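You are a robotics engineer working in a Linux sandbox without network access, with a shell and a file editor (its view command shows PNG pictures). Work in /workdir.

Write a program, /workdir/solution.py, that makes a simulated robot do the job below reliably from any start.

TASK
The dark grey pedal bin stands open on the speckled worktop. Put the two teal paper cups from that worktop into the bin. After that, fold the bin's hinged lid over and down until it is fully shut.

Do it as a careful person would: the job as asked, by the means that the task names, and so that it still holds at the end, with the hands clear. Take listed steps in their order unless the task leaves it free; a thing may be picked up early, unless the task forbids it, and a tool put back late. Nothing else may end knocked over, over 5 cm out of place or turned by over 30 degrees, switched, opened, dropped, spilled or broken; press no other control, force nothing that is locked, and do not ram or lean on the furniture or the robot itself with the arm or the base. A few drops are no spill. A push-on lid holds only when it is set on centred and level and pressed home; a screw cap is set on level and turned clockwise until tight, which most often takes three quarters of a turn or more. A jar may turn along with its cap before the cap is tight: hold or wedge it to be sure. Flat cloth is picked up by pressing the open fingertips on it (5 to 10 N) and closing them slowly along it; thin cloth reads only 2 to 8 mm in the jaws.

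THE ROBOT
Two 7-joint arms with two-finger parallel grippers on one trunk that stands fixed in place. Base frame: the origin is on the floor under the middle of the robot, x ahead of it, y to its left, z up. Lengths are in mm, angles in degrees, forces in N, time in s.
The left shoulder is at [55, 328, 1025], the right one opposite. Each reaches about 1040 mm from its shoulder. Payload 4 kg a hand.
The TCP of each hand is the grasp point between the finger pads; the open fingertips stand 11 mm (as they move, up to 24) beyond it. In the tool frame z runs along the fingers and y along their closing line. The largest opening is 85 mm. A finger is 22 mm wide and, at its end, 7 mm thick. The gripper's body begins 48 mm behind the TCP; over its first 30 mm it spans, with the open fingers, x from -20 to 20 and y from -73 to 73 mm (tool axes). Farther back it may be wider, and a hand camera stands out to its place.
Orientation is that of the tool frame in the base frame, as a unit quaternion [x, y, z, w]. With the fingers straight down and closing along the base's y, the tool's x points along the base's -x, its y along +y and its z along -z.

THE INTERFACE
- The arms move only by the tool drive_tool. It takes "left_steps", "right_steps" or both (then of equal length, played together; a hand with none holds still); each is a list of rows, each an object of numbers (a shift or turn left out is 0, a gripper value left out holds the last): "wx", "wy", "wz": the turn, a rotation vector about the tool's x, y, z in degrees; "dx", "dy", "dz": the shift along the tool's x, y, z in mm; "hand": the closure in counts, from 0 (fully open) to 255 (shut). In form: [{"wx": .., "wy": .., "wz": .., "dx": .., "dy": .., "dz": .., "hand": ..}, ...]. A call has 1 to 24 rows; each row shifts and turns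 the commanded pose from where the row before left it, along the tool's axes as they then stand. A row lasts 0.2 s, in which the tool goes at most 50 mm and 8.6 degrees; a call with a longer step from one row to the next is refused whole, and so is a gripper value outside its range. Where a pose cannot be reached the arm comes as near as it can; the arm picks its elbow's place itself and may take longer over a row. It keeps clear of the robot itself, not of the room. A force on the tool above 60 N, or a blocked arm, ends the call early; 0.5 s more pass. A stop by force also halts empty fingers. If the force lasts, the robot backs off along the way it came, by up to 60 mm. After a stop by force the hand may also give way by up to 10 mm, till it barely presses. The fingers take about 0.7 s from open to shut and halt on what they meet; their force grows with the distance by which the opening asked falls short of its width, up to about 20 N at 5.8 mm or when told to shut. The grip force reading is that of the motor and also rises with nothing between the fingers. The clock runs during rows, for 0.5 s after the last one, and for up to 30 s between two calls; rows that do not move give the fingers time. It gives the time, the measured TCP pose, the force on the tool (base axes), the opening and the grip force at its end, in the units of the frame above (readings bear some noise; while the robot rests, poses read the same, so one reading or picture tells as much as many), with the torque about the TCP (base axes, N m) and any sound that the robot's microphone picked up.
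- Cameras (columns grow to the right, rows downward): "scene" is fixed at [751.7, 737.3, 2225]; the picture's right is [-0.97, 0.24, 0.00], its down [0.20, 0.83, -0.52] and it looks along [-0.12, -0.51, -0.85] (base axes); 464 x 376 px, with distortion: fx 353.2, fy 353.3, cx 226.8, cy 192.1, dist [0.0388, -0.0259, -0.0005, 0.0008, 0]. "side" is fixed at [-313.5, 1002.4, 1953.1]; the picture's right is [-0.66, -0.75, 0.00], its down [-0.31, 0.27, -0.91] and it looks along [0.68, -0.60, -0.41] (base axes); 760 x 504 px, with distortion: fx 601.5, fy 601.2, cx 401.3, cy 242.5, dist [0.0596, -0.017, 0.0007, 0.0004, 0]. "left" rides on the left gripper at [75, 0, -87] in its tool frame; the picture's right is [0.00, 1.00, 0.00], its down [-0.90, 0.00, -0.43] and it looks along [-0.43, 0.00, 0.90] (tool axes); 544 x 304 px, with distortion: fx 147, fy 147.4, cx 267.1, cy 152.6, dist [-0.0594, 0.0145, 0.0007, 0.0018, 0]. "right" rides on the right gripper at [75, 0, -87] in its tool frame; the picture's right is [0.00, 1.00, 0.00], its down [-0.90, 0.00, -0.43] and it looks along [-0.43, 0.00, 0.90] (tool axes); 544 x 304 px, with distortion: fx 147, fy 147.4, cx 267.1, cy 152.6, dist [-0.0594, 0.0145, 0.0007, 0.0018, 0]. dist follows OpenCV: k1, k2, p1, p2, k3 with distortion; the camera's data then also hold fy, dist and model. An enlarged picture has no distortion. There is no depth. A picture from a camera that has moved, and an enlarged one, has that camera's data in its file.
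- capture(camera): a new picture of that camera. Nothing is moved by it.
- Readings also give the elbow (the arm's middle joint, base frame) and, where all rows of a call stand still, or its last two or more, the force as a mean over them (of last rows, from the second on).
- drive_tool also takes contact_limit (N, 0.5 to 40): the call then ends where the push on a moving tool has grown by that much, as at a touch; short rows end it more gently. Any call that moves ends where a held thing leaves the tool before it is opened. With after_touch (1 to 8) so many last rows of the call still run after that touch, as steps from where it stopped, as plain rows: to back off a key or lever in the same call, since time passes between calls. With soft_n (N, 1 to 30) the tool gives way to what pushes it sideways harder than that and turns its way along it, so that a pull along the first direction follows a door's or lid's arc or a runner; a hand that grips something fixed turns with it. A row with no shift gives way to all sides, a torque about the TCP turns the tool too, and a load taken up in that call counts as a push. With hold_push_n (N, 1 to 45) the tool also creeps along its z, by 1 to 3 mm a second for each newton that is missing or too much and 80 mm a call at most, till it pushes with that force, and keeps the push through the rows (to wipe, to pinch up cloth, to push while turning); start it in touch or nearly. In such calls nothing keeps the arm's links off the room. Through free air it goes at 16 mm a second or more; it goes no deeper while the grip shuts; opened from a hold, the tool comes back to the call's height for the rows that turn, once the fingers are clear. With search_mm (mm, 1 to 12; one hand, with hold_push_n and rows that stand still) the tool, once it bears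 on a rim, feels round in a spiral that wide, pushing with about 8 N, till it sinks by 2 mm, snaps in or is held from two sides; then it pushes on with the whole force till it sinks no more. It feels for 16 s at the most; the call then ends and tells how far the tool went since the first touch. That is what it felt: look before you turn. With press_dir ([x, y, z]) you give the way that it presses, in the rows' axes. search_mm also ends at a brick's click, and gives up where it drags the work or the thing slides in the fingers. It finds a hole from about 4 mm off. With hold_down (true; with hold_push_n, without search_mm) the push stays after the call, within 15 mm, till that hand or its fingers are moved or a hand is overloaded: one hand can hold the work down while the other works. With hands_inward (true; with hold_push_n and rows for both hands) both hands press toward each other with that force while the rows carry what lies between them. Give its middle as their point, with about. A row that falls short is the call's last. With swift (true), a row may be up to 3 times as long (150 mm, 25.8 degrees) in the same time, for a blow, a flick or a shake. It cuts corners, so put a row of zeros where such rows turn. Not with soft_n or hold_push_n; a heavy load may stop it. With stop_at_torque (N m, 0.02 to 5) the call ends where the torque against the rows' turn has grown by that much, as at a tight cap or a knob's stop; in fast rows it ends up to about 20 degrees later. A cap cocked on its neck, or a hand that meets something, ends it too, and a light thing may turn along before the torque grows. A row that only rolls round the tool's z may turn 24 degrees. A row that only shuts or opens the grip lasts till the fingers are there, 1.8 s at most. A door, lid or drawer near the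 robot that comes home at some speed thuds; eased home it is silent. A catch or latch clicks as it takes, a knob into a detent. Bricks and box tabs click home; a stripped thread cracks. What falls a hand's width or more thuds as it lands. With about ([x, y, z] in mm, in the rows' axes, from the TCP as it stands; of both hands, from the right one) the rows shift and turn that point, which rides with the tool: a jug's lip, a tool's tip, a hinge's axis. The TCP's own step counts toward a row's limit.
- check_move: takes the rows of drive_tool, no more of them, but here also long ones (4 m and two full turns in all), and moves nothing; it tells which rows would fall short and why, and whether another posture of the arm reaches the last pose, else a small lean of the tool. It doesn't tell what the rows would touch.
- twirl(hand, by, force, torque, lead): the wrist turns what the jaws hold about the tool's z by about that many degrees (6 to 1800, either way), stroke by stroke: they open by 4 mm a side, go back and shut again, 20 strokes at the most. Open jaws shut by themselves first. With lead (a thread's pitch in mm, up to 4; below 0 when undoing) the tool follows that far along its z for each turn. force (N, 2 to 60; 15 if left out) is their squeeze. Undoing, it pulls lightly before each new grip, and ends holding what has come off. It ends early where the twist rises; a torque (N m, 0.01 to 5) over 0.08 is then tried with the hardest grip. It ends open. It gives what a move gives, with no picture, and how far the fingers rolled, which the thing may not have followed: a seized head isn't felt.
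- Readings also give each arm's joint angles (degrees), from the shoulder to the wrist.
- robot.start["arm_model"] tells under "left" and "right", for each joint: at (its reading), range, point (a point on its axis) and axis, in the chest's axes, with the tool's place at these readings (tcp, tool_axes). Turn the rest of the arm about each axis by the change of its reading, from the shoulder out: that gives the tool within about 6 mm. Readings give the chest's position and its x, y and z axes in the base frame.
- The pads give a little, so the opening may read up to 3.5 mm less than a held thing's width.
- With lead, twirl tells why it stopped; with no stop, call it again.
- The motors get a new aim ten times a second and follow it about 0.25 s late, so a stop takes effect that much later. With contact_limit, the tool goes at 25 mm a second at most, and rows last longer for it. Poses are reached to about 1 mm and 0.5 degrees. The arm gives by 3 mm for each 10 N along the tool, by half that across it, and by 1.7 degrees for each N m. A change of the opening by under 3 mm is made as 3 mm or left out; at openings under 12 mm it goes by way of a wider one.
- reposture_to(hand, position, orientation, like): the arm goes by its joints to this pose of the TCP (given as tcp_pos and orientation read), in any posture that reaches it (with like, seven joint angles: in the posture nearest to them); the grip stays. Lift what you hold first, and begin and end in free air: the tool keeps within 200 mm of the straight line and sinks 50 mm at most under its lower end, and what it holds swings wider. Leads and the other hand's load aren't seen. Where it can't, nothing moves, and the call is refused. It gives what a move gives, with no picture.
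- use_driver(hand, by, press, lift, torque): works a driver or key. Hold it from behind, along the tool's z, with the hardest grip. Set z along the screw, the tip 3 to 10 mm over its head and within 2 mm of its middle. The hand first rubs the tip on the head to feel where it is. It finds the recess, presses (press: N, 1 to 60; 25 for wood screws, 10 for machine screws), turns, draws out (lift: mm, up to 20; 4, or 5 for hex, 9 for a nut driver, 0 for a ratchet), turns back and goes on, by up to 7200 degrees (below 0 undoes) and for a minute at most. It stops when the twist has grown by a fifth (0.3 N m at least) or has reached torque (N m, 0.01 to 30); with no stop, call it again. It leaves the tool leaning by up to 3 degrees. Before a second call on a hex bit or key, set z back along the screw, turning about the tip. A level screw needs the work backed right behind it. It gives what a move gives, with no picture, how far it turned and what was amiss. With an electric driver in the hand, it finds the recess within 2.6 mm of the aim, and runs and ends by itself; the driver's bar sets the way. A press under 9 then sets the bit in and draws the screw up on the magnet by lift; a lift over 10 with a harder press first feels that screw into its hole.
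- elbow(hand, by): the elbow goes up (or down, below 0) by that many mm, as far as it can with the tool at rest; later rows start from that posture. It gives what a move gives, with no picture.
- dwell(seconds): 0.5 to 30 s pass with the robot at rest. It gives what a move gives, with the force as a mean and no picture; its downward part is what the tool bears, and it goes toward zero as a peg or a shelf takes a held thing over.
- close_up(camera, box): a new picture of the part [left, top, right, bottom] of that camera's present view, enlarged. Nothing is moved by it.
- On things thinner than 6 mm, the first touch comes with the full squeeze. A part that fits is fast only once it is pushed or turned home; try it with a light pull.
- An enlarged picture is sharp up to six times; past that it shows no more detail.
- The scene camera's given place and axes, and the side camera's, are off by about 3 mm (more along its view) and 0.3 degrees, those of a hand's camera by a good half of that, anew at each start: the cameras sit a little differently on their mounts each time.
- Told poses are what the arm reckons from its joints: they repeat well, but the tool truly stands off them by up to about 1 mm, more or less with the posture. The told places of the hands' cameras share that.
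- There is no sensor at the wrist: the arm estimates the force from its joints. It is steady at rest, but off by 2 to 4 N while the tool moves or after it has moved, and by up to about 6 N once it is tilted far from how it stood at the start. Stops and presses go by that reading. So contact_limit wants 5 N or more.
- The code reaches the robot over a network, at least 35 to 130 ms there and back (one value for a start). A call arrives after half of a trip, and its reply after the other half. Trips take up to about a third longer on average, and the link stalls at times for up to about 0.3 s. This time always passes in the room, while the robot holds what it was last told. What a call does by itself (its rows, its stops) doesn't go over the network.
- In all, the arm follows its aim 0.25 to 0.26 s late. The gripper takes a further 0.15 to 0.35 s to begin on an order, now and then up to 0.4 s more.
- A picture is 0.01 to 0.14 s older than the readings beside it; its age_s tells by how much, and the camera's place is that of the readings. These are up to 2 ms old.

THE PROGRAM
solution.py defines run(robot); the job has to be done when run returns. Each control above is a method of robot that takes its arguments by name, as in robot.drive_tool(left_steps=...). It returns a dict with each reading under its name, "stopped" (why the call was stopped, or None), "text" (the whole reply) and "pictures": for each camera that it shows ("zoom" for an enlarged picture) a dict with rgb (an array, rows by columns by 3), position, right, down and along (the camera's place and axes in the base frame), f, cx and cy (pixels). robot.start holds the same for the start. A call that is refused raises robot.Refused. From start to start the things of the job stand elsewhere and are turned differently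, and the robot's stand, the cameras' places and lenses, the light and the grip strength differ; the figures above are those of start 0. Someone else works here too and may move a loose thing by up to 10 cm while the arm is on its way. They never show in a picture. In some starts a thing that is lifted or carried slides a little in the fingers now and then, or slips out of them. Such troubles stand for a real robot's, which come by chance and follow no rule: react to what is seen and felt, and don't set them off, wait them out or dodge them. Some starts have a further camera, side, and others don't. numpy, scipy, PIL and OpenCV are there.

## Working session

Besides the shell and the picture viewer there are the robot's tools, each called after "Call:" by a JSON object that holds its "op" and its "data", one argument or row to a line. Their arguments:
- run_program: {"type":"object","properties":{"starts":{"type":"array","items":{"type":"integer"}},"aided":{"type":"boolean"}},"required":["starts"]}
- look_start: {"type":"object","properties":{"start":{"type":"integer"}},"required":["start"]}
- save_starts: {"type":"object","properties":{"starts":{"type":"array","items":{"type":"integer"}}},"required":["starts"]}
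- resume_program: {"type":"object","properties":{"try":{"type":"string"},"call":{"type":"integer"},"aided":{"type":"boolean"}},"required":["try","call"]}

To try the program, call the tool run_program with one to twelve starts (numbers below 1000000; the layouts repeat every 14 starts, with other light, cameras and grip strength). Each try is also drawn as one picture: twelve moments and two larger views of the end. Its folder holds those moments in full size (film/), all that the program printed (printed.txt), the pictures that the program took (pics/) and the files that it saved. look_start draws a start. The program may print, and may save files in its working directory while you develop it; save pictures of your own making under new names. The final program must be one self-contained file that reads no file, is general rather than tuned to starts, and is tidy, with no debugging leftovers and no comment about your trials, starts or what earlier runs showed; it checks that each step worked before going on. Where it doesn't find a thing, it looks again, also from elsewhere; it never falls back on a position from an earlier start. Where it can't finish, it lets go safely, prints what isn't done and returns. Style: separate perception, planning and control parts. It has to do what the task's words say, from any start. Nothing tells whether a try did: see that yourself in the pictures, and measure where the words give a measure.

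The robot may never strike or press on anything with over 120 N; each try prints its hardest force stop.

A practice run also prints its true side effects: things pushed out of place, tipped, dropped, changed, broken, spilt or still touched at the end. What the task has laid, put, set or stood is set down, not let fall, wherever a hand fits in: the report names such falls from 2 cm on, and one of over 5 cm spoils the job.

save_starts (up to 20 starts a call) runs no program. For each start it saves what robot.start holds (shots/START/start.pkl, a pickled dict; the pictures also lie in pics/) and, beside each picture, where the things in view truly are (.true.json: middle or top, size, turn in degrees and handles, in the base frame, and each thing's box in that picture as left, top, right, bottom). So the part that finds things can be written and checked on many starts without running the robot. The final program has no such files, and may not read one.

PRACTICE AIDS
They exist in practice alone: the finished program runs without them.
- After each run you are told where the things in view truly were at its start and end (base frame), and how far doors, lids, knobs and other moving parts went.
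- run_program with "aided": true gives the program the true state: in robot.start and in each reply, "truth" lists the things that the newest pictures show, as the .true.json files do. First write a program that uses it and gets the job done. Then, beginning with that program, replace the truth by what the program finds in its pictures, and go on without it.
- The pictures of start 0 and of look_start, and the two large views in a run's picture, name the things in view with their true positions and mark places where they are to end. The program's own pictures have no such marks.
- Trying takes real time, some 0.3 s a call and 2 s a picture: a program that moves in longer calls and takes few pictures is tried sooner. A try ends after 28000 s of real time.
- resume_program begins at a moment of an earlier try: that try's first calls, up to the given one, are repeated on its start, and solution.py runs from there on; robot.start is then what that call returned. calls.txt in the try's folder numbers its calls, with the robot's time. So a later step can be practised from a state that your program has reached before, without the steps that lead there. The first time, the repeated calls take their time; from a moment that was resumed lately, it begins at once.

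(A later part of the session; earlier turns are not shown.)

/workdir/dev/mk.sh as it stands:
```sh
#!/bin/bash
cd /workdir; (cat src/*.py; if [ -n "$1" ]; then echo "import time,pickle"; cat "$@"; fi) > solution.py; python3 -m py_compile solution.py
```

```bash
cd /workdir; cat src/22_plan.py src/30_control.py
```

```text
@dataclass
class Reach:
    """A tool pose, and the posture from which a straight move gets there."""
    arm: Arm
    hover: np.ndarray
    position: np.ndarray
    axes: np.ndarray
    back: np.ndarray  # from the pose to the hovering place
    cost: float


def best_reach(body, room, positions, frames, backs, costs, near):
    """The candidate pose with the clearest straight approach and the easiest posture, or None."""
    arm = body.arm
    positions, backs = (np.broadcast_to(v, frames.shape[:-1]) for v in (positions, backs))
    wrists = np.stack([positions, positions + backs]) - frames[..., 2] * arm.hand_length
    within = np.flatnonzero(np.linalg.norm(wrists - arm.shoulder, axis=-1).max(0) < arm.span - 5)
    if not len(within):
        return None
    q, reached = arm.postures(positions[within], frames[within])
    index = within[np.nonzero(reached)[0]]
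    if not len(index):
        return None
    steps, fine = [q[reached]], True
    for share in (0.25, 0.5, 0.75, 1.0):
        q, reached = arm.solve(steps[-1], positions[index] + share * backs[index], frames[index], rounds=10)
        steps.append(q)
        fine = fine & reached
    paths = np.stack(steps, 1)
    points = body.place(paths)[0]
    gaps = replace(room, clutter=None).gaps(body, points)
    cost = (np.broadcast_to(costs, len(frames))[index] + 0.03 * shortfall(gaps.min(1), 30).max(-1) ** 2
            + 0.002 * (shortfall(gaps.min(1), 40) ** 2).sum(-1) + 0.05 * (arm.strain(paths).max(1) ** 2).sum(-1)
            + 0.03 * np.abs(paths[:, -1] - near).sum(-1))
    if room.clutter is not None:
        cost += 0.05 * shortfall((room.clutter(points) - body.radii)[..., body.kinds != LOAD].min((1, 2)), 20) ** 2
    cost[~fine | (gaps.min((1, 2)) < 5) | (paths[..., 3].min(1) < 12)] = np.inf
    best = np.argmin(cost)
    k = index[best]
    return Reach(arm, paths[best, -1], positions[k], frames[k], backs[k], cost[best]) if cost[best] < np.inf else None


def plan_lookout(body, room, y, near):
    """A pose near the trunk, at about some y, from which the hand's camera overlooks the worktop."""
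    shifts = np.array([0, 70, 150]) * np.sign(y)
    positions = np.array([[395 - 0.2 * abs(shift), y + shift, 1400] for shift in shifts])
    frames = np.array([leaning_tool(-0.045 * position[1], 55) for position in positions])
    return best_reach(body, replace(room, clutter=None), positions, frames, 0 * UP, 0.15 * np.abs(shifts), near)


def plan_peek(body, room, near):
    """A pose from which the hand's camera looks down into the bin."""
    bearing = azimuth_of(room.bin.mouth - body.arm.shoulder)
    options = np.array(list(itertools.product((-30, 0, 30), (30, 40, 50), (150, 190))), float)
    frames = np.array([leaning_tool(bearing + swing, lean) for swing, lean, _ in options])
    positions = room.bin.mouth + options[:, 2:] * UP - frames @ HAND_CAMERA
    return best_reach(body, replace(room, clutter=None), positions, frames, 0 * UP, 0.3 * np.abs(options[:, 1] - 40), near)


# By the fingers' lean: how far they go into the cup, and how far behind and beside its axis they cross the rim.
PINCH_SHAPE = ([0, 20, 45, 60], [30, 28, 21, 14], [0, 4, 3.5, -3], [32, 31.5, 30, 30])


def lift_for(frames):
    """The way up and back from a grasp."""
    return 110 * unit(4 * UP - frames[..., 2])


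def pinches(cup, bearing, lean, side):
    """Tool poses, with their costs, that take a standing cup by its wall; it then hangs to one side of the jaws."""
    insertion, behind, radius = (np.interp(abs(lean), PINCH_SHAPE[0], values) for values in PINCH_SHAPE[1:])
    for swing in range(-180, 180, 20) if abs(lean) < 15 else range(-75, 76, 15):
        axes = leaning_tool(bearing + swing, abs(lean), lean >= 0)
        outward = side * axes[:, 1]
        axes = turn(np.cross(UP, outward), CUP_TAPER) @ axes
        on_rim = cup.middle + CUP_HALF * UP + radius * outward - behind * heading(bearing + swing)
        yield on_rim + (insertion - fingertip(0)) * axes[:, 2], axes, 0.15 * abs(abs(lean) - 15) + 0.02 * abs(swing)


def spans(cup, bearing, lean, side):
    """Tool poses, with their costs, that take a cup across its body: a lying one from either end, or an upturned one."""
    if cup.lying:
        for askew, roll in itertools.product((0, -18, 18), (0, -12, 12, -22, 22)):
            level = side * heading(azimuth_of(cup.axis) + askew)
            axes = turn(level, roll) @ leaning_tool(azimuth_of(level), abs(lean), lean >= 0)
            yield cup.middle + 8 * cup.axis + 4 * UP, axes, 0.15 * abs(abs(lean) - 35) + 0.5 * (abs(roll) + abs(askew))
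    else:
        for swing in range(0, 181, 20) if abs(lean) < 15 else range(0, 76, 15):
            axes = leaning_tool(bearing + side * swing, abs(lean), lean >= 0)
            yield cup.middle + (CUP_HALF - 18) * UP, axes, 0.1 * abs(lean) + 0.02 * swing


def plan_grasp(arm, room, cup, near, ways):
    """The best grasp of a cup in ways given as lean and side, or None. A lean below zero has the camera behind the fingers."""
    bearing = azimuth_of(cup.middle - arm.shoulder)
    options = [pose for way in ways for pose in (pinches if cup.standing else spans)(cup, bearing, *way)]
    positions, frames, costs = map(np.array, zip(*options))
    return best_reach(Body(arm), room, positions, frames, lift_for(frames), costs, near)


def load_of(cup, grasp):
    """A cup in the tool frame once it is grasped; jaws that shut across it turn it square to them."""
    load = cup.seen_from(grasp.position, grasp.axes)
    return load if is_pinched(load) else Cup(load.middle * [1, 0, 1], unit(load.axis * [1, 0, 1]))


def plan_put_down(arm, room, load, spot, near):
    """A pose that rests a held cup at a spot: standing if the grip allows, else lying with its mouth toward the robot."""
    frames, positions, costs = [], [], []
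    for rise, closing, cost, per_degree in ((90, 90.0, 0, 0), (-90, 90.0, 30, 0),
                                            (CUP_LEAN, 90.0, 60, 0.3), (CUP_LEAN, -90.0, 60, 0.3)):
        cup = resting_cups(np.array([*spot, 180]), rise, WORKTOP_Z + 1.5)
        frame = Rotation.align_vectors([cup.axis, heading(closing)], [load.axis, [0, 1, 0]], [np.inf, 1])[0].as_matrix()
        for swing in range(-180, 180, 15):
            frames.append(turn(UP, swing) @ frame)
            positions.append(cup.middle - frames[-1] @ load.middle)
            costs.append(cost + per_degree * abs(swing))
    frames = np.array(frames)
    return best_reach(Body(arm, loose_width(load), load), room, np.array(positions), frames, lift_for(frames), costs, near)


@dataclass
class Route:
    """How a cup is to go on: into the bin, or to a spot on the worktop from where it can."""
    grasp: Reach
    lowering: Lowering = None
    spot: np.ndarray = None


class RoutePlanner:
    """Finds routes for cups while the bin and what is in it stay as they are."""

    DIRECT_WAYS = list(itertools.product((5, 18, 30, 40, 50), (-1, 1)))
    FETCH_WAYS = list(itertools.product((0, 20, 30, 40, 50, 60, -20, -35, -50), (-1, 1)))

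    def __init__(self, arms, homes, bin_room, leave_room):
        self.arms, self.homes, self.bin_room, self.leave_room = arms, homes, bin_room, leave_room
        self.lowerings = {}
        distance = {name: np.linalg.norm(bin_room.bin.xy - arm.shoulder[:2]) for name, arm in arms.items()}
        nearer, farther = sorted(arms, key=distance.get)
        self.fillers = [nearer, farther] if distance[farther] < 720 else [nearer]  # the arms that reach the bin's floor

    def lowering(self, grasp, cup):
        load = load_of(cup, grasp)
        key = (grasp.arm.name, *np.round(load.middle), *np.round(20 * load.axis))
        if key not in self.lowerings:
            self.lowerings[key] = plan_lowering(grasp.arm, load, self.bin_room, self.leave_room)
        return self.lowerings[key]

    def direct(self, cup, rooms, postures):
        """The best route with one grasp, and its cost."""
        best = None, np.inf
        for name, way in itertools.product(self.fillers, self.DIRECT_WAYS):
            grasp = plan_grasp(self.arms[name], rooms[name], cup, postures[name], [way])
            lowering = grasp and self.lowering(grasp, cup)
            if lowering and lowering.possible:
                cost = grasp.cost + 0.3 * lowering.cost + 40 * (not lowering.good)
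                best = min(best, (Route(grasp, lowering), cost), key=lambda option: option[1])
        return best

    def spots(self, cup, arm, room, worktop, count):
        """Free spots of the worktop, in an arm's reach, that promise an easy grasp to an arm that can fill the bin."""
        points = worktop.free_points()
        inset = worktop.inset(points)
        span = np.min([np.linalg.norm(points - self.arms[name].shoulder[:2], axis=-1) for name in self.fillers], 0)
        reach = max(780, np.linalg.norm((cup.middle - arm.shoulder)[:2]))
        cost = (0.5 * shortfall(660, span) + 0.3 * shortfall(span, 480) + 0.7 * shortfall(inset, 110)
                + 0.7 * shortfall(np.linalg.norm(points - room.bin.xy, axis=-1), 280)
                + 0.1 * np.linalg.norm(points - cup.middle[:2], axis=-1)
                + 2.0 * shortfall(reach, np.linalg.norm(points - arm.shoulder[:2], axis=-1)))
        cost[(inset < 50) | (np.linalg.norm(points - room.bin.xy, axis=-1) < 190)] = np.inf
        for other in room.cups:
            cost[np.linalg.norm(points - other.middle[:2], axis=-1) < 105] = np.inf
        for _ in range(count):
            if not len(points) or cost.min() == np.inf:
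                return
            spot = points[np.argmin(cost)]
            cost[np.linalg.norm(points - spot, axis=-1) < 25] = np.inf
            yield spot

    def relay(self, cup, rooms, postures, worktop):
        """The best route by way of a spot on the worktop, and its cost."""
        best = None, np.inf
        choices = [self.FETCH_WAYS] if cup.standing else [[way] for way in self.FETCH_WAYS]
        options = []
        for name, ways in itertools.product(HANDS, choices):
            grasp = plan_grasp(self.arms[name], rooms[name], cup, postures[name], ways)
            for spot in self.spots(cup, grasp.arm, rooms[name], worktop, 10) if grasp else ():
                put = plan_put_down(grasp.arm, rooms[name], load_of(cup, grasp), spot, grasp.hover)
                if put is not None:
                    cost = 30 + 0.4 * shortfall(worktop.inset(spot), 90) + 0.5 * (grasp.cost + put.cost)
                    options.append((cost, Route(grasp, spot=spot), load_of(cup, grasp).carried_by(put.position, put.axes)))
        for cost, route, relayed in sorted(options, key=lambda option: option[0])[:20]:
            if cost + 12 < best[1]:
                cost += min(self.direct(relayed, rooms, self.homes)[1], 200)
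                best = min(best, (route, cost), key=lambda option: option[1])
        return best

    def route(self, cup, rooms, postures, worktop, may_relay):
        direct = self.direct(cup, rooms, postures)
        if direct[0] and (direct[1] < 55 or not may_relay):
            return direct[0]
        return min(direct, self.relay(cup, rooms, postures, worktop), key=lambda option: option[1])[0]


CAGE_WIDTH = 46.0  # the jaws stand this far open round the lid's edge
CAGE_OVERLAP = 23.0  # and the fingertips this far inside it
PRESS_CORNER = np.array([-10.0, 0.0, 23.5])  # the shut fingertips' lower corner, in the tool frame
PRESS_GAP = 25.0


@dataclass
class Folding:
    """A joint path that slips the jaws over the lid's edge, leads it down and draws them off."""
    arm: Arm
    path: np.ndarray
    cost: float


def plan_folding(arms, rooms):
    """The best way found to lead the lid down, or None."""
    drafts = [draft for name in HANDS for around in (0, -30, 30, -55, 55, -80, 80)
              for draft in folding_drafts(arms[name], rooms[name], around)]
    plans = [polish() for _, polish in sorted(drafts, key=lambda draft: draft[0])[:8]]
    return min(filter(None, plans), key=lambda plan: plan.cost, default=None)


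def folding_drafts(arm, room, around):
    """Rough paths for one place on the lid's edge, each with its cost and a way to polish it."""
    bin_ = room.bin
    body = Body(arm, CAGE_WIDTH)
    ahead = fingertip(CAGE_WIDTH) - 10
    radial = np.array([np.cos(np.radians(around)), np.sin(np.radians(around))])
    inset = LID_RADIUS - CAGE_OVERLAP + 10
    lowest = np.degrees(np.arcsin((BIN_RIM_Z + 22 + CAGE_WIDTH / 2 - HINGE_Z - 6) / (LID_RADIUS + inset * radial[0])))
    first = max(bin_.lid, lowest + 1)
    angles = np.r_[first, first, np.linspace(first, lowest, 14), lowest, lowest]
    radii = inset + np.r_[80, 40, np.zeros(14), 30, 65]
    targets = bin_.lid_point(LID_RADIUS + radii * radial[0], radii * radial[1], 6, angles)
    out, across, normal = bin_.lid_axes(angles)
    inward = -(radial[0] * out + radial[1] * across)
    slack = np.interp(angles, [lowest, 45], [2, 14])
    bare = replace(room, bin=None)

    def faults(q):
        points, position, axes = body.place(q)
        skew = 90 - np.abs(angle_between(axes[..., 1], normal) - 90)
        lid = np.where(body.kinds == FINGER, 99, lid_distance(points, bin_, angles) - body.radii)
        return (position + ahead * axes[..., 2] - targets, skew - slack, angle_between(axes[..., 2], inward) - 20,
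                lid, room.bin_gaps(body, points), bare.gaps(body, points))

    def residuals(q):
        miss, skew, slant, lid, rim, rest = faults(q)
        turns = np.stack([0.4 * shortfall(0, skew), 0.15 * shortfall(0, slant)], -1)
        return np.concatenate([2 * miss, turns, 0.3 * shortfall(lid, np.where(body.kinds, 14, 40)), 0.3 * shortfall(rest, 40),
                               0.7 * shortfall(rim, np.where(body.kinds, 7, 30)), 0.12 * arm.strain(q)], -1)

    def polish(path):
        path, cost = relax(arm, path, residuals, tension=0.1, swivel=0.8, rounds=60)
        miss, skew, slant, lid, rim, rest = faults(path)
        sound = (np.abs(miss).max() < 3 and skew.max() < 16 and slant.max() < 35
                 and min(lid.min(), rim.min(), rest.min() - 10) > 2 and path[:, 3].min() > 10)
        return Folding(arm, path, cost + 0.3 * abs(around)) if sound else None

    frames = []
    for slant, skew, flip in itertools.product((-40, -15, 15, 40), (-0.5, 0, 0.5), (-1, 1)):
        along = inward * np.cos(np.radians(slant)) + np.cross(normal, inward) * np.sin(np.radians(slant))
        frames.append(tool_frame(along + skew * normal * (angles - lowest)[:, None] / LID_OPEN, flip * normal))
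    frames = np.array(frames)
    positions = targets - ahead * frames[..., 2]
    middle = len(angles) // 2
    steps = {middle: arm.postures(positions[:, middle], frames[:, middle])[0]}
    for k in [*range(middle + 1, len(angles)), *range(middle - 1, -1, -1)]:
        steps[k] = arm.solve(steps[k - np.sign(k - middle)], positions[:, k, None], frames[:, k, None], rounds=6)[0]
    paths = np.stack([steps[k] for k in range(len(angles))], -2).reshape(-1, len(angles), 7)
    costs = (residuals(paths) ** 2).sum((-1, -2)) + 0.02 * (np.diff(paths, axis=-2) ** 2).sum((-1, -2))
    for k in np.argsort(costs)[:3]:
        path, cost = relax(arm, paths[k], residuals, tension=0.1, swivel=0.8, rounds=6)
        yield cost + 0.3 * abs(around), lambda path=path: polish(path)


def plan_press(arm, room, near):
    """A pose with the shut fingertips a little over the front of the shut lid's dome."""
    bin_ = replace(room.bin, lid=0.0)
    point = bin_.lid_point(LID_RADIUS + 40, 0, np.interp(40, *LID_DOME) + PRESS_GAP)
    bearing = azimuth_of(point - arm.shoulder)
    options = list(itertools.product((-40, -20, 0, 20, 40), (40, 50, 60, 68)))
    frames = np.array([leaning_tool(bearing + swing, lean) for swing, lean in options])
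    positions = point - frames @ PRESS_CORNER
    costs = [0.2 * lean for _, lean in options]
    return best_reach(Body(arm, 0.0), replace(room, bin=bin_), positions, frames, 50 * UP, costs, near)


# ======================================================================================
# Control: moves of one hand, each checked against the readings
# ======================================================================================

GRIP_FORCE = 2.5  # across a cup, which gives
GRIP_STEP = 3.5  # jaws that shut farther at once overshoot and crush it
THINNEST_WALL = 2.0  # shut jaws that read less are empty
TOUCH, LIGHT_TOUCH = 12.0, 8.0


class Trouble(Exception):
    """A step did not go as planned."""


class Stopped(Trouble):
    """The robot ended a move early."""


class Hand:
    """One arm of the robot, with its latest readings."""

    def __init__(self, robot, name):
        self.robot, self.name = robot, name
        self.arm = Arm(robot.start, name)
        self.load = None  # the cup in its fingers, in the tool frame
        self.trail = []  # the poses by which it came here from free air
        self.read(robot.start)

    def read(self, reply):
        self.q = np.array(reply[f"{self.name}_joint angles"], float)
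        self.position = np.array(reply[f"{self.name}_tcp_pos"], float)
        self.axes = Rotation.from_quat(reply[f"{self.name}_orientation"]).as_matrix()
        self.width = reply[f"{self.name}_gripper_width"]
        self.squeeze = reply[f"{self.name}_grasp_force"]
        if reply["stopped"]:
            raise Stopped(f"the {self.name} arm stopped: {reply['stopped']}")

    @property
    def body(self):
        return Body(self.arm, min(self.width, OPEN_WIDTH), self.load)

    @property
    def held_cup(self):
        return self.load.carried_by(self.position, self.axes)

    def order(self, control, **arguments):
        try:
            self.read(getattr(self.robot, control)(**arguments))
        except self.robot.Refused as refusal:
            raise Trouble(f"the {self.name} arm refused a move: {refusal}") from refusal

    def drive(self, rows, **options):
        for first in range(0, len(rows), 24):
            self.order("drive_tool", **{f"{self.name}_steps": rows[first:first + 24]}, **options)

    def open_to(self, width):
        if abs(width - self.width) > 1:
            self.drive([{"hand": int(np.clip(round(3 * (OPEN_WIDTH - width)), 0, 255))}])

    def grip(self, load):
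        """Shut on a cup, given in the tool frame; tell whether it is held."""
        if is_pinched(load):
            self.open_to(0.0)
            return self.width > THINNEST_WALL
        diameter = 2 * cup_radius(-load.middle @ load.axis)
        for width in np.arange(self.width - GRIP_STEP, diameter - 16, -GRIP_STEP):
            with contextlib.suppress(Stopped):
                self.open_to(width)
            if self.settled_squeeze() > GRIP_FORCE:
                return True
        return False

    def settled_squeeze(self):
        """The grip force once the jaws have come to rest."""
        for _ in range(4):
            width, squeeze = self.width, self.squeeze
            with contextlib.suppress(Stopped):
                self.order("dwell", seconds=0.5)
            if abs(self.width - width) < 0.7 and abs(self.squeeze - squeeze) < 1.2:
                break
        return (squeeze + self.squeeze) / 2

    def still_holds(self):
        """Whether the load is still there, with a slackened grip across it made good."""
        if is_pinched(self.load):
            return self.width > THINNEST_WALL
        return self.settled_squeeze() > 0.6 * GRIP_FORCE or self.grip(self.load)

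    def glide(self, positions, frames=None, pace=15.0, touch=None):
        """Move the tool in straight lines through poses, pace mm a row; stop at a touch of so many N."""
        positions = np.reshape(positions, (-1, 3))
        frames = np.broadcast_to(self.axes if frames is None else frames, (len(positions), 3, 3))
        rows, here, axes = [], self.position, self.axes
        for position, frame in zip(positions, frames):
            twist = Rotation.from_matrix(axes.T @ frame).as_rotvec(degrees=True)
            count = int(max(np.linalg.norm(position - here) / pace, np.linalg.norm(twist) / (0.25 * pace))) + 1
            for _ in range(count):
                values = [*((position - here) @ axes / count), *(twist / count)]
                rows.append(dict(zip(("dx", "dy", "dz", "wx", "wy", "wz"), map(float, values))))
                axes = axes @ Rotation.from_rotvec(twist / count, degrees=True).as_matrix()
            here = position
        self.drive(rows, **({"contact_limit": touch} if touch else {}))
        if np.linalg.norm(self.position - positions[-1]) > (8 if touch else 20):
            raise Trouble(f"the {self.name} hand fell short of its aim")

    def feel_toward(self, positions, frames=None, touch=TOUCH, pace=5.0):
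        """Glide slowly into a tight place and remember the way."""
        positions = np.reshape(positions, (-1, 3))
        frames = np.broadcast_to(self.axes if frames is None else frames, (len(positions), 3, 3))
        self.trail = [*(self.trail or [(self.position, self.axes)]), *zip(positions, frames)]
        self.glide(positions, frames, pace, touch)

    def set_down(self, positions, frames, spare=0.0):
        """Lower the load along poses and by up to so many mm more, till it touches down; that may be a little early."""
        end = np.reshape(positions, (-1, 3))[-1]
        try:
            self.feel_toward(positions, frames)
            if spare:
                self.feel_toward(end - spare * UP, touch=LIGHT_TOUCH, pace=1.5)
        except Trouble:
            if np.linalg.norm(self.position - end) > 22:
                raise

    def let_go(self):
        """Open the jaws, and tell where the cup was."""
        cup, width, self.load = self.held_cup, loose_width(self.load), None
        self.open_to(width)
        return cup

    def back_out(self):
        """Go back along the remembered way."""
        if self.trail:
            positions, frames = map(np.array, zip(*self.trail))
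            legs = np.diff(positions, axis=0)
            shares = np.clip(dot(self.position - positions[:-1], legs) / (dot(legs, legs) + 1e-6), 0, 1)
            misses = np.linalg.norm(positions[:-1] + shares[:, None] * legs - self.position, axis=-1)
            self.glide(positions[np.argmin(misses)::-1], frames[np.argmin(misses)::-1], pace=9.0)
            self.trail = []

    def follow(self, path):
        """Go along a joint path through free air, in hops that stay close to it."""
        tools = self.arm.tool(path)[0]
        here = 0
        while here < len(path) - 1:
            ahead = here + 1
            while ahead + 1 < len(path):
                direct = self.arm.tool(np.linspace(path[here], path[ahead + 1], ahead + 2 - here))[0]
                if np.abs(path[ahead + 1] - path[here]).max() > 28 or np.abs(direct - tools[here:ahead + 2]).max() > 8:
                    break
                ahead += 1
            self.hop(path[ahead])
            here = ahead

    def hop(self, q):
        """Take a nearby posture by the joints. Where the robot chooses another, ask again, then set the elbow."""
        position, axes = self.arm.tool(q)
        for attempt in range(3):
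            if attempt == 2 and np.abs(self.q - q)[:4].max() < 45:
                self.order("elbow", hand=self.name, by=float(self.arm.elbow(q)[2] - self.arm.elbow(self.q)[2]))
            else:
                self.order("reposture_to", hand=self.name, position=position.tolist(), like=q.tolist(),
                           orientation=Rotation.from_matrix(axes).as_quat().tolist())
            if np.linalg.norm(self.arm.elbow(self.q) - self.arm.elbow(q)) < 35 and np.abs(self.q - q).max() < 40:
                return
        raise Trouble(f"the {self.name} arm took another posture than planned")
```

```bash
cd /workdir; cat src/40_job.py
```

```text
MOST_TROUBLES, MOST_RELAYS = 20, 8
LOOKOUTS = ((340, -340), (620, -620), (110, -520), (520, -110))  # y of the left and the right hand


class Job:
    """The steps of the job, and what is known of the room."""

    def __init__(self, robot):
        self.robot = robot
        self.eyes = Eyes(robot)
        self.hands = {name: Hand(robot, name) for name in HANDS}
        self.arms = {name: hand.arm for name, hand in self.hands.items()}
        self.homes = {}
        self.bin = self.worktop = self.route = None
        self.cups = []  # on the worktop
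        self.binned = []  # let go in the bin or seen there
        self.counted = 0  # how many of those the last look into the bin showed
        self.relays = 0  # how often a cup was set down on the worktop since the last one went in
        self.attempts = 0  # to put in the cup that is held now
        self.shut = False

    # ---- moving through free air ----

    def room(self, hand, cups=None):
        other = self.hands[HANDS[1 - HANDS.index(hand.name)]]
        clutter = self.worktop.clutter if self.worktop else None
        return Room(self.bin, self.cups if cups is None else cups, clutter, (other.body.place(other.q)[0], other.body.radii))

    def air(self, hand):
        """The room for travelling: high over the worktop, and close to the trunk while the bin is unknown."""
        def clutter(points):
            return np.minimum(points[..., 2] - WORKTOP_Z - 110, 460 - points[..., 0] if self.bin is None else np.inf)
        return replace(self.room(hand), clutter=clutter)

    def travel(self, hand, goal):
        if np.abs(goal - hand.q).max() < 0.5:
            return
        home, over_worktop = self.homes.get(hand.name, goal), self.worktop and self.worktop.inset
        path = plan_transfer(hand.body, self.air(hand), hand.q, goal, home, over_worktop)
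        if path is None:
            raise Trouble(f"the {hand.name} arm finds no clear way")
        hand.follow(path)

    def go_to_lookouts(self, ys):
        for hand, y in sorted(zip(self.hands.values(), ys), key=lambda pair: -abs(pair[1])):
            lookout = plan_lookout(hand.body, self.air(hand), y, self.homes.get(hand.name, hand.q))
            if lookout is not None and np.linalg.norm(lookout.position - hand.position) > 5:
                self.homes.setdefault(hand.name, lookout.hover)
                self.travel(hand, lookout.hover)

    # ---- looking ----

    def survey(self):
        """Find the bin and the cups outside it, from further places if the first does not show them."""
        for hand in self.hands.values():
            hand.open_to(OPEN_WIDTH)
        for ys in LOOKOUTS:
            self.go_to_lookouts(ys)
            views = self.eyes.views()
            self.bin = find_bin(views) or self.bin
            if self.bin is not None:
                cups, pictures = self.eyes.cups(views, self.bin)
                self.cups = cups[:CUP_COUNT - self.counted]
                if self.cups:
                    between_them = (self.bin.xy + np.mean([cup.middle[:2] for cup in self.cups], 0)) / 2
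                    pictures += self.eyes.close_ups(views, at_height(between_them, WORKTOP_Z), 260)
                    self.worktop = Worktop(pictures, self.bin, self.cups)
                    break
        self.go_to_lookouts(LOOKOUTS[0])
        if self.bin is None:
            raise Trouble("no open bin is to be seen")

    def look_at_bin(self):
        """Measure the bin and its lid afresh, and tell how far that shifted them."""
        views = self.eyes.views()
        fits = [refine_bin(views, fit_lid(views, bin_)) for bin_ in (self.bin, find_bin(views)) if bin_ is not None]
        before, self.bin = self.bin, max(fits, key=lambda fit: fit[1])[0]
        return max(np.linalg.norm(self.bin.lid_point(out, 0, 0) - before.lid_point(out, 0, 0)) for out in (0, 2 * LID_RADIUS))

    def look_into_bin(self):
        """Count the cups in the bin and see where they are."""
        for hand in self.nearest_hands():
            peek = plan_peek(hand.body, self.room(hand), hand.q)
            if peek is not None:
                hand.open_to(OPEN_WIDTH)
                self.travel(hand, peek.hover)
                seen = self.eyes.cups_in_bin(hand.name, self.bin, CUP_COUNT - len(self.cups))
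                self.counted = len(seen)
                if len(seen) >= len(self.binned):
                    self.binned = seen
                return

    def nearest_hands(self):
        return sorted(self.hands.values(), key=lambda hand: np.linalg.norm(hand.position[:2] - self.bin.xy))

    def look_at_cup(self, hand, cup):
        """The cup as the hand's camera shows it now; it has to be about as it was."""
        pictures = self.eyes.close_ups(self.eyes.views([hand.name]), cup.middle, 70)
        seen, score = fit_cup(pictures, cup.middle, 16) if pictures else (None, 0)
        if score < CUP_SEEN or np.linalg.norm(seen.middle - cup.middle) > 20 or angle_between(seen.axis, cup.axis) > 30:
            raise Trouble("the cup is no longer as it was")
        return seen

    def look_at_load(self, hand):
        """Make sure that the cup is still held, and see how it sits."""
        if not hand.still_holds():
            raise Trouble("the cup has slipped out")
        pictures = self.eyes.close_ups(self.eyes.views([hand.name]), hand.held_cup.middle, 70)
        hand.load = fit_held_cup(pictures, hand.load, hand.position, hand.axes)

    # ---- the cups ----

    def planner(self):
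        return RoutePlanner(self.arms, self.homes, Room(self.bin, self.binned), not self.binned)

    def fetch(self):
        """Pick up the cup with the easiest route."""
        planner = self.planner()
        postures = {name: hand.q for name, hand in self.hands.items()}
        shoulder = self.arms[planner.fillers[0]].shoulder
        for cup in sorted(self.cups, key=lambda cup: np.linalg.norm((cup.middle - shoulder)[:2])):
            others = [other for other in self.cups if other is not cup]
            rooms = {name: self.room(hand, others) for name, hand in self.hands.items()}
            self.route = planner.route(cup, rooms, postures, self.worktop, self.relays < 2)
            if self.route:
                self.pick(self.hands[self.route.grasp.arm.name], cup, self.route.grasp)
                return
        raise Trouble("no cup can be reached")

    def pick(self, hand, cup, grasp):
        load, seen = load_of(cup, grasp), cup
        hand.open_to(OPEN_WIDTH)
        self.travel(hand, grasp.hover)
        for share, width in ((0.4, OPEN_WIDTH), (0.0, loose_width(load))):
            seen = self.look_at_cup(hand, seen)
            hand.open_to(width)
            axes = turn(UP, azimuth_of(seen.axis) - azimuth_of(cup.axis) if cup.lying else 0) @ grasp.axes
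            hand.feel_toward(seen.middle - axes @ load.middle + share * grasp.back, axes)
        hand.load, self.attempts = load, 0
        if not hand.grip(load):
            hand.let_go()
            raise Trouble("the jaws shut on nothing")
        self.cups = [other for other in self.cups if other is not cup]
        hand.back_out()

    def deliver(self, hand):
        """Put the held cup into the bin, or else on the worktop to take it anew."""
        self.look_at_load(hand)
        self.attempts += 1
        if self.route.lowering is not None and self.attempts <= 2:
            self.put_in_bin(hand)
        else:
            self.put_on_worktop(hand)

    def put_on_worktop(self, hand):
        room = self.room(hand)
        spots = self.planner().spots(hand.held_cup, hand.arm, room, self.worktop, 60)
        for spot in itertools.chain([] if self.route.spot is None else [self.route.spot], spots):
            put = plan_put_down(hand.arm, room, hand.load, spot, hand.q)
            if put is not None:
                break
        else:
            raise Trouble("the cup cannot be set down")
        self.travel(hand, put.hover)
        self.look_at_load(hand)
        cup = hand.load.carried_by(put.position, put.axes)
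        hand.set_down(put.position + UP * (WORKTOP_Z + 1 + cup_drop(cup.axis[2]) - cup.middle[2]), put.axes)
        self.cups.append(hand.let_go())
        self.relays += 1
        hand.back_out()

    def lowering_for(self, hand, guess):
        """A way down into the bin for the cup as it is held now."""
        for start in (guess, None):
            lowering = plan_lowering(hand.arm, hand.load, self.room(hand, self.binned), not self.binned, start)
            if lowering.possible:
                return lowering
        raise Trouble("the cup cannot be lowered into the bin as it is held")

    def put_in_bin(self, hand):
        lowering = self.lowering_for(hand, self.route.lowering.path)
        self.travel(hand, lowering.path[0])
        shift = self.look_at_bin()
        self.look_at_load(hand)
        lowering = self.lowering_for(hand, lowering.path)
        self.travel(hand, lowering.path[0])
        if shift > 15 and self.look_at_bin() > 6:
            raise Trouble("the bin is not where it was")
        spare = spare_depth(hand.body, self.room(hand, self.binned), lowering.path[-1])
        hand.set_down(*hand.arm.tool(lowering.path[1:]), spare)
        self.binned.append(hand.let_go())
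        self.relays = 0
        hand.back_out()
        self.look_into_bin()

    # ---- the lid ----

    def shut_lid(self):
        self.go_to_lookouts(LOOKOUTS[0])
        self.look_at_bin()
        if self.bin.lid > LID_AJAR:
            self.fold_lid()
        self.press_lid()
        self.go_to_lookouts(LOOKOUTS[0])
        self.look_at_bin()
        if self.bin.lid > LID_SHUT:
            raise Trouble("the lid is not fully down")
        self.shut = True

    def fold_lid(self):
        """Slip the open jaws over the lid's edge and lead it down."""
        for _ in range(3):
            folding = plan_folding(self.arms, {name: self.room(hand) for name, hand in self.hands.items()})
            if folding is None:
                raise Trouble("no hand can reach the lid")
            hand = self.hands[folding.arm.name]
            hand.open_to(CAGE_WIDTH)
            self.travel(hand, folding.path[0])
            if self.look_at_bin() < 11:
                break
        else:
            raise Trouble("the lid is not where it was")
        hand.feel_toward(*hand.arm.tool(folding.path[1:]), 20)
        hand.trail = []
        self.look_at_bin()
        if self.bin.lid > LID_AJAR:
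            raise Trouble("the lid has not come down")

    def press_lid(self):
        """Press the lid home lightly with shut fingers, and feel that it is down."""
        for hand in self.nearest_hands():
            press = plan_press(hand.arm, self.room(hand), hand.q)
            if press is not None:
                hand.open_to(0.0)
                self.travel(hand, press.hover)
                with contextlib.suppress(Stopped):
                    hand.feel_toward(press.position - (PRESS_GAP + 10) * UP, press.axes, LIGHT_TOUCH)
                height = hand.position[2] - press.position[2] + PRESS_GAP
                hand.back_out()
                if height > 8:
                    raise Trouble("the lid does not go down")
                return

    # ---- the whole ----

    def step(self):
        """Do the next thing that is to be done."""
        for hand in self.hands.values():
            if hand.load is not None:
                return self.deliver(hand)
        if self.counted < CUP_COUNT:
            self.survey()
            if self.cups:
                return self.fetch()
            self.look_into_bin()
            if len(self.binned) < CUP_COUNT:
                raise Trouble("a cup is nowhere to be seen")
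        return self.shut_lid()

    def recover(self):
        """After a trouble, get back into free air and find out where a lost cup may be."""
        lost = False
        for hand in self.hands.values():
            if hand.load is not None and not hand.still_holds():
                cup, lost = hand.let_go(), True
                if np.linalg.norm(cup.middle[:2] - self.bin.xy) < BIN_INNER and cup.middle[2] < BIN_RIM_Z:
                    self.binned.append(Cup(at_height(cup.middle, BIN_FLOOR_Z + CUP_HALF), UP))
            hand.back_out()
        if lost:
            self.look_into_bin()

    def give_up(self):
        """Set down what is held, draw the hands back and tell what is not done."""
        for hand in [*self.hands.values()] * 2:
            with contextlib.suppress(Trouble):
                self.recover()
                if hand.load is not None:
                    self.put_on_worktop(hand)
        with contextlib.suppress(Trouble):
            self.go_to_lookouts(LOOKOUTS[0])
        print(f"Not done: {len(self.binned)} of {CUP_COUNT} cups are in the bin, and its lid is not known to be shut.")


def run(robot):
    job = Job(robot)
    troubled, troubles = False, 0
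    while not job.shut and troubles < MOST_TROUBLES and job.relays < MOST_RELAYS:
        try:
            job.recover() if troubled else job.step()
            troubled = False
        except Trouble as trouble:
            print(f"Trouble: {trouble}.")
            troubled, troubles = True, troubles + 1
    if job.shut:
        print("Done: both cups are in the bin and its lid is shut.")
    else:
        job.give_up()
```

```bash
cd /workdir; dev/mk.sh; cp solution.py dev/final_046.py; tail -5 solution.py; grep -n "pickle\|time\.\|open(" solution.py; python3 -m pyflakes solution.py 2>&1 | head; ls runs | tail -5
```

```text
            troubled, troubles = True, troubles + 1
    if job.shut:
        print("Done: both cups are in the bin and its lid is shut.")
    else:
        job.give_up()
826:    """A joint path with postures put in so that no joint moves more than a step at a time."""
python3.13: No module named pyflakes
057_start3508
058_start3508
059_start3508
060_start3508
061_start3508
```

Call:
{"op": "run_program", "data": {
  "starts": [4200,4201,4202,4203,4204,4205,4206]
}}

```text
start 4200: the program ran to its end; ended at 604 s after 324 calls; force stops 0; side effects: none; picture: runs/062_start4200/film.png
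truly, at the start (base frame, mm): spare paper cup middle [593.0, 364.0, 949.0], turned 87.0 degrees; pedal bin middle [685.0, 99.0, 1082.0], turned -19.0 degrees; spare paper cup middle [831.0, 493.0, 949.0], turned 9.0 degrees; pedal bin lid middle [734.0, 239.0, 1384.0], turned to 94.0 degrees (shut 0.0, open 94.0); pedal middle [636.0, -43.0, 949.0], turned to -0.0 degrees (shut 0.0, open 6.0)
truly, at the end (base frame, mm): spare paper cup middle [645.0, 92.0, 973.0], turned 18.0 degrees; pedal bin middle [685.0, 99.0, 1082.0], turned -19.0 degrees; spare paper cup middle [716.0, 141.0, 973.0], turned -4.0 degrees; pedal bin lid middle [685.0, 98.0, 1273.0], turned to -0.0 degrees (shut 0.0, open 94.0)
truly, parts that move: pedal bin lid turns from 0 (shut) to 94 (open) degrees: 94 at the start, -0 to 94 on the way, -0 at the end; pedal turns from 0 (shut) to 6 (open) degrees: -0 at the start, -0 to -0 on the way, -0 at the end; top right studio unit drawer slides from 0 (shut) to 475 (open) mm: 0 at the start, 0 to 0 on the way, 0 at the end; second right studio unit drawer slides from 0 (shut) to 475 (open) mm: 0 at the start, 0 to 0 on the way, 0 at the end
Trouble: the cup is no longer as it was.
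Trouble: the left arm stopped: stopped in row 8 (left hand): the held thing left the tool; the commanded pose is now the measured one.
Trouble: the left arm stopped: stopped in row 13 (left hand): the held thing left the tool; the commanded pose is now the measured one.
Trouble: the left arm stopped: stopped in row 6 (left hand): the held thing left the tool; the commanded pose is now the measured one.
Done: both cups are in the bin and its lid is shut.

start 4201: the program ran to its end; ended at 621 s after 345 calls; force stops 0; side effects: none; picture: runs/062_start4201/film.png
truly, at the start (base frame, mm): spare paper cup middle [925.0, 264.0, 949.0], turned -137.0 degrees; pedal bin middle [659.0, -89.0, 1082.0], turned -138.0 degrees; spare paper cup middle [846.0, 177.0, 949.0], turned -5.0 degrees; pedal bin lid middle [759.0, -198.0, 1384.0], turned to 94.0 degrees (shut 0.0, open 94.0); pedal middle [558.0, 22.0, 949.0], turned to -0.0 degrees (shut 0.0, open 6.0)
truly, at the end (base frame, mm): spare paper cup middle [654.0, -39.0, 973.0], turned -106.0 degrees; pedal bin middle [659.0, -89.0, 1082.0], turned -138.0 degrees; spare paper cup middle [675.0, -123.0, 973.0], turned -85.0 degrees; pedal bin lid middle [658.0, -88.0, 1273.0], turned to -0.0 degrees (shut 0.0, open 94.0)
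truly, parts that move: pedal bin lid turns from 0 (shut) to 94 (open) degrees: 94 at the start, -0 to 94 on the way, -0 at the end; pedal turns from 0 (shut) to 6 (open) degrees: -0 at the start, -0 to -0 on the way, -0 at the end; top right studio unit drawer slides from 0 (shut) to 475 (open) mm: 0 at the start, 0 to 0 on the way, 0 at the end
Done: both cups are in the bin and its lid is shut.

start 4202: the program ran to its end; ended at 553 s after 316 calls; force stops 0; side effects: none; picture: runs/062_start4202/film.png
truly, at the start (base frame, mm): spare paper cup middle [599.0, 459.0, 949.0], turned 108.0 degrees; pedal bin middle [630.0, -126.0, 1082.0], turned 0.0 degrees; spare paper cup middle [945.0, 206.0, 949.0], turned -52.0 degrees; pedal bin lid middle [631.0, 22.0, 1384.0], turned to 94.0 degrees (shut 0.0, open 94.0); pedal middle [629.0, -276.0, 949.0], turned to -0.0 degrees (shut 0.0, open 6.0)
truly, at the end (base frame, mm): spare paper cup middle [599.0, -72.0, 973.0], turned 111.0 degrees; pedal bin middle [630.0, -126.0, 1082.0], turned -1.0 degrees; spare paper cup middle [665.0, -156.0, 973.0], turned -90.0 degrees; pedal bin lid middle [630.0, -127.0, 1273.0], turned to -0.0 degrees (shut 0.0, open 94.0)
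truly, parts that move: pedal bin lid turns from 0 (shut) to 94 (open) degrees: 94 at the start, -0 to 94 on the way, -0 at the end; pedal turns from 0 (shut) to 6 (open) degrees: -0 at the start, -0 to -0 on the way, -0 at the end; top right studio unit drawer slides from 0 (shut) to 475 (open) mm: 0 at the start, 0 to 0 on the way, 0 at the end; second right studio unit drawer slides from 0 (shut) to 475 (open) mm: 0 at the start, 0 to 0 on the way, 0 at the end
Trouble: the cup is no longer as it was.
Done: both cups are in the bin and its lid is shut.

start 4203: the program ran to its end; ended at 471 s after 281 calls; force stops 0; side effects: none; picture: runs/062_start4203/film.png
truly, at the start (base frame, mm): spare paper cup middle [685.0, 165.0, 949.0], turned -28.0 degrees; pedal bin middle [638.0, -127.0, 1082.0], turned 0.0 degrees; spare paper cup middle [871.0, 369.0, 949.0], turned 90.0 degrees; pedal bin lid middle [637.0, 21.0, 1384.0], turned to 94.0 degrees (shut 0.0, open 94.0); pedal middle [639.0, -277.0, 949.0], turned to -0.0 degrees (shut 0.0, open 6.0)
truly, at the end (base frame, mm): spare paper cup middle [633.0, -78.0, 973.0], turned 15.0 degrees; pedal bin middle [638.0, -127.0, 1082.0], turned 0.0 degrees; spare paper cup middle [689.0, -169.0, 973.0], turned 30.0 degrees; pedal bin lid middle [638.0, -128.0, 1273.0], turned to -0.0 degrees (shut 0.0, open 94.0)
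truly, parts that move: pedal bin lid turns from 0 (shut) to 94 (open) degrees: 94 at the start, -0 to 94 on the way, -0 at the end; pedal turns from 0 (shut) to 6 (open) degrees: -0 at the start, -0 to -0 on the way, -0 at the end; top right studio unit drawer slides from 0 (shut) to 475 (open) mm: 0 at the start, 0 to 0 on the way, 0 at the end; second right studio unit drawer slides from 0 (shut) to 475 (open) mm: 0 at the start, 0 to 0 on the way, 0 at the end
Trouble: the right arm stopped: stopped in row 8 (right hand): the held thing left the tool; the commanded pose is now the measured one.
Done: both cups are in the bin and its lid is shut.

start 4204: the program ran to its end; ended at 695 s after 387 calls; force stops 0; side effects: none; picture: runs/062_start4204/film.png
truly, at the start (base frame, mm): spare paper cup middle [921.0, -83.0, 949.0], turned 142.0 degrees; pedal bin middle [583.0, -263.0, 1082.0], turned -50.0 degrees; spare paper cup middle [867.0, 64.0, 949.0], turned -146.0 degrees; pedal bin lid middle [696.0, -168.0, 1384.0], turned to 94.0 degrees (shut 0.0, open 94.0); pedal middle [468.0, -360.0, 949.0], turned to -0.0 degrees (shut 0.0, open 6.0)
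truly, at the end (base frame, mm): spare paper cup middle [600.0, -204.0, 973.0], turned 14.0 degrees; pedal bin middle [583.0, -263.0, 1082.0], turned -50.0 degrees; spare paper cup middle [593.0, -305.0, 964.0], turned -31.0 degrees; pedal bin lid middle [582.0, -264.0, 1273.0], turned to -0.0 degrees (shut 0.0, open 94.0)
truly, parts that move: pedal bin lid turns from 0 (shut) to 94 (open) degrees: 94 at the start, -0 to 94 on the way, -0 at the end; pedal turns from 0 (shut) to 6 (open) degrees: -0 at the start, -0 to -0 on the way, -0 at the end; top right studio unit drawer slides from 0 (shut) to 475 (open) mm: 0 at the start, 0 to 0 on the way, 0 at the end; second right studio unit drawer slides from 0 (shut) to 475 (open) mm: 0 at the start, 0 to 0 on the way, 0 at the end; left studio unit cupboard door turns from 0 (shut) to 94 (open) degrees: 0 at the start, 0 to 0 on the way, 0 at the end
Trouble: the right arm stopped: stopped (right hand): the held thing left the tool; the commanded pose is now the measured one.
Trouble: the right arm stopped: stopped in row 13 (right hand): the held thing left the tool; the commanded pose is now the measured one.
Trouble: the cup is no longer as it was.
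Done: both cups are in the bin and its lid is shut.

start 4205: the program ran to its end; ended at 320 s after 184 calls; force stops 0; side effects: none; picture: runs/062_start4205/film.png
truly, at the start (base frame, mm): spare paper cup middle [744.0, 175.0, 949.0], turned -72.0 degrees; pedal bin middle [703.0, -215.0, 1082.0], turned -172.0 degrees; spare paper cup middle [848.0, -11.0, 949.0], turned 44.0 degrees; pedal bin lid middle [724.0, -361.0, 1384.0], turned to 94.0 degrees (shut 0.0, open 94.0); pedal middle [682.0, -66.0, 949.0], turned to -0.0 degrees (shut 0.0, open 6.0)
truly, at the end (base frame, mm): spare paper cup middle [733.0, -246.0, 973.0], turned -128.0 degrees; pedal bin middle [703.0, -215.0, 1082.0], turned -172.0 degrees; spare paper cup middle [669.0, -197.0, 964.0], turned 25.0 degrees; pedal bin lid middle [703.0, -214.0, 1273.0], turned to -0.0 degrees (shut 0.0, open 94.0)
truly, parts that move: pedal bin lid turns from 0 (shut) to 94 (open) degrees: 94 at the start, -0 to 94 on the way, -0 at the end; pedal turns from 0 (shut) to 6 (open) degrees: -0 at the start, -0 to -0 on the way, -0 at the end; top right studio unit drawer slides from 0 (shut) to 475 (open) mm: 0 at the start, 0 to 0 on the way, 0 at the end; second right studio unit drawer slides from 0 (shut) to 475 (open) mm: 0 at the start, 0 to 0 on the way, 0 at the end
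Done: both cups are in the bin and its lid is shut.

start 4206: the program ran to its end; ended at 460 s after 251 calls; force stops 0; side effects: none; picture: runs/062_start4206/film.png
truly, at the start (base frame, mm): spare paper cup middle [711.0, -107.0, 949.0], turned -144.0 degrees; pedal bin middle [624.0, -573.0, 1082.0], turned -38.0 degrees; spare paper cup middle [760.0, -286.0, 949.0], turned 79.0 degrees; pedal bin lid middle [715.0, -456.0, 1384.0], turned to 94.0 degrees (shut 0.0, open 94.0); pedal middle [531.0, -691.0, 949.0], turned to -0.0 degrees (shut 0.0, open 6.0)
truly, at the end (base frame, mm): spare paper cup middle [616.0, -538.0, 973.0], turned -173.0 degrees; pedal bin middle [624.0, -573.0, 1082.0], turned -38.0 degrees; spare paper cup middle [642.0, -627.0, 973.0], turned 48.0 degrees; pedal bin lid middle [623.0, -574.0, 1273.0], turned to -0.0 degrees (shut 0.0, open 94.0)
truly, parts that move: pedal bin lid turns from 0 (shut) to 94 (open) degrees: 94 at the start, -0 to 94 on the way, -0 at the end; pedal turns from 0 (shut) to 6 (open) degrees: -0 at the start, -0 to -0 on the way, -0 at the end; top right studio unit drawer slides from 0 (shut) to 475 (open) mm: 0 at the start, 0 to 0 on the way, 0 at the end
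Trouble: the right arm stopped: stopped (right hand): the held thing left the tool; the commanded pose is now the measured one.
Trouble: the cup has slipped out.
Done: both cups are in the bin and its lid is shut.
```

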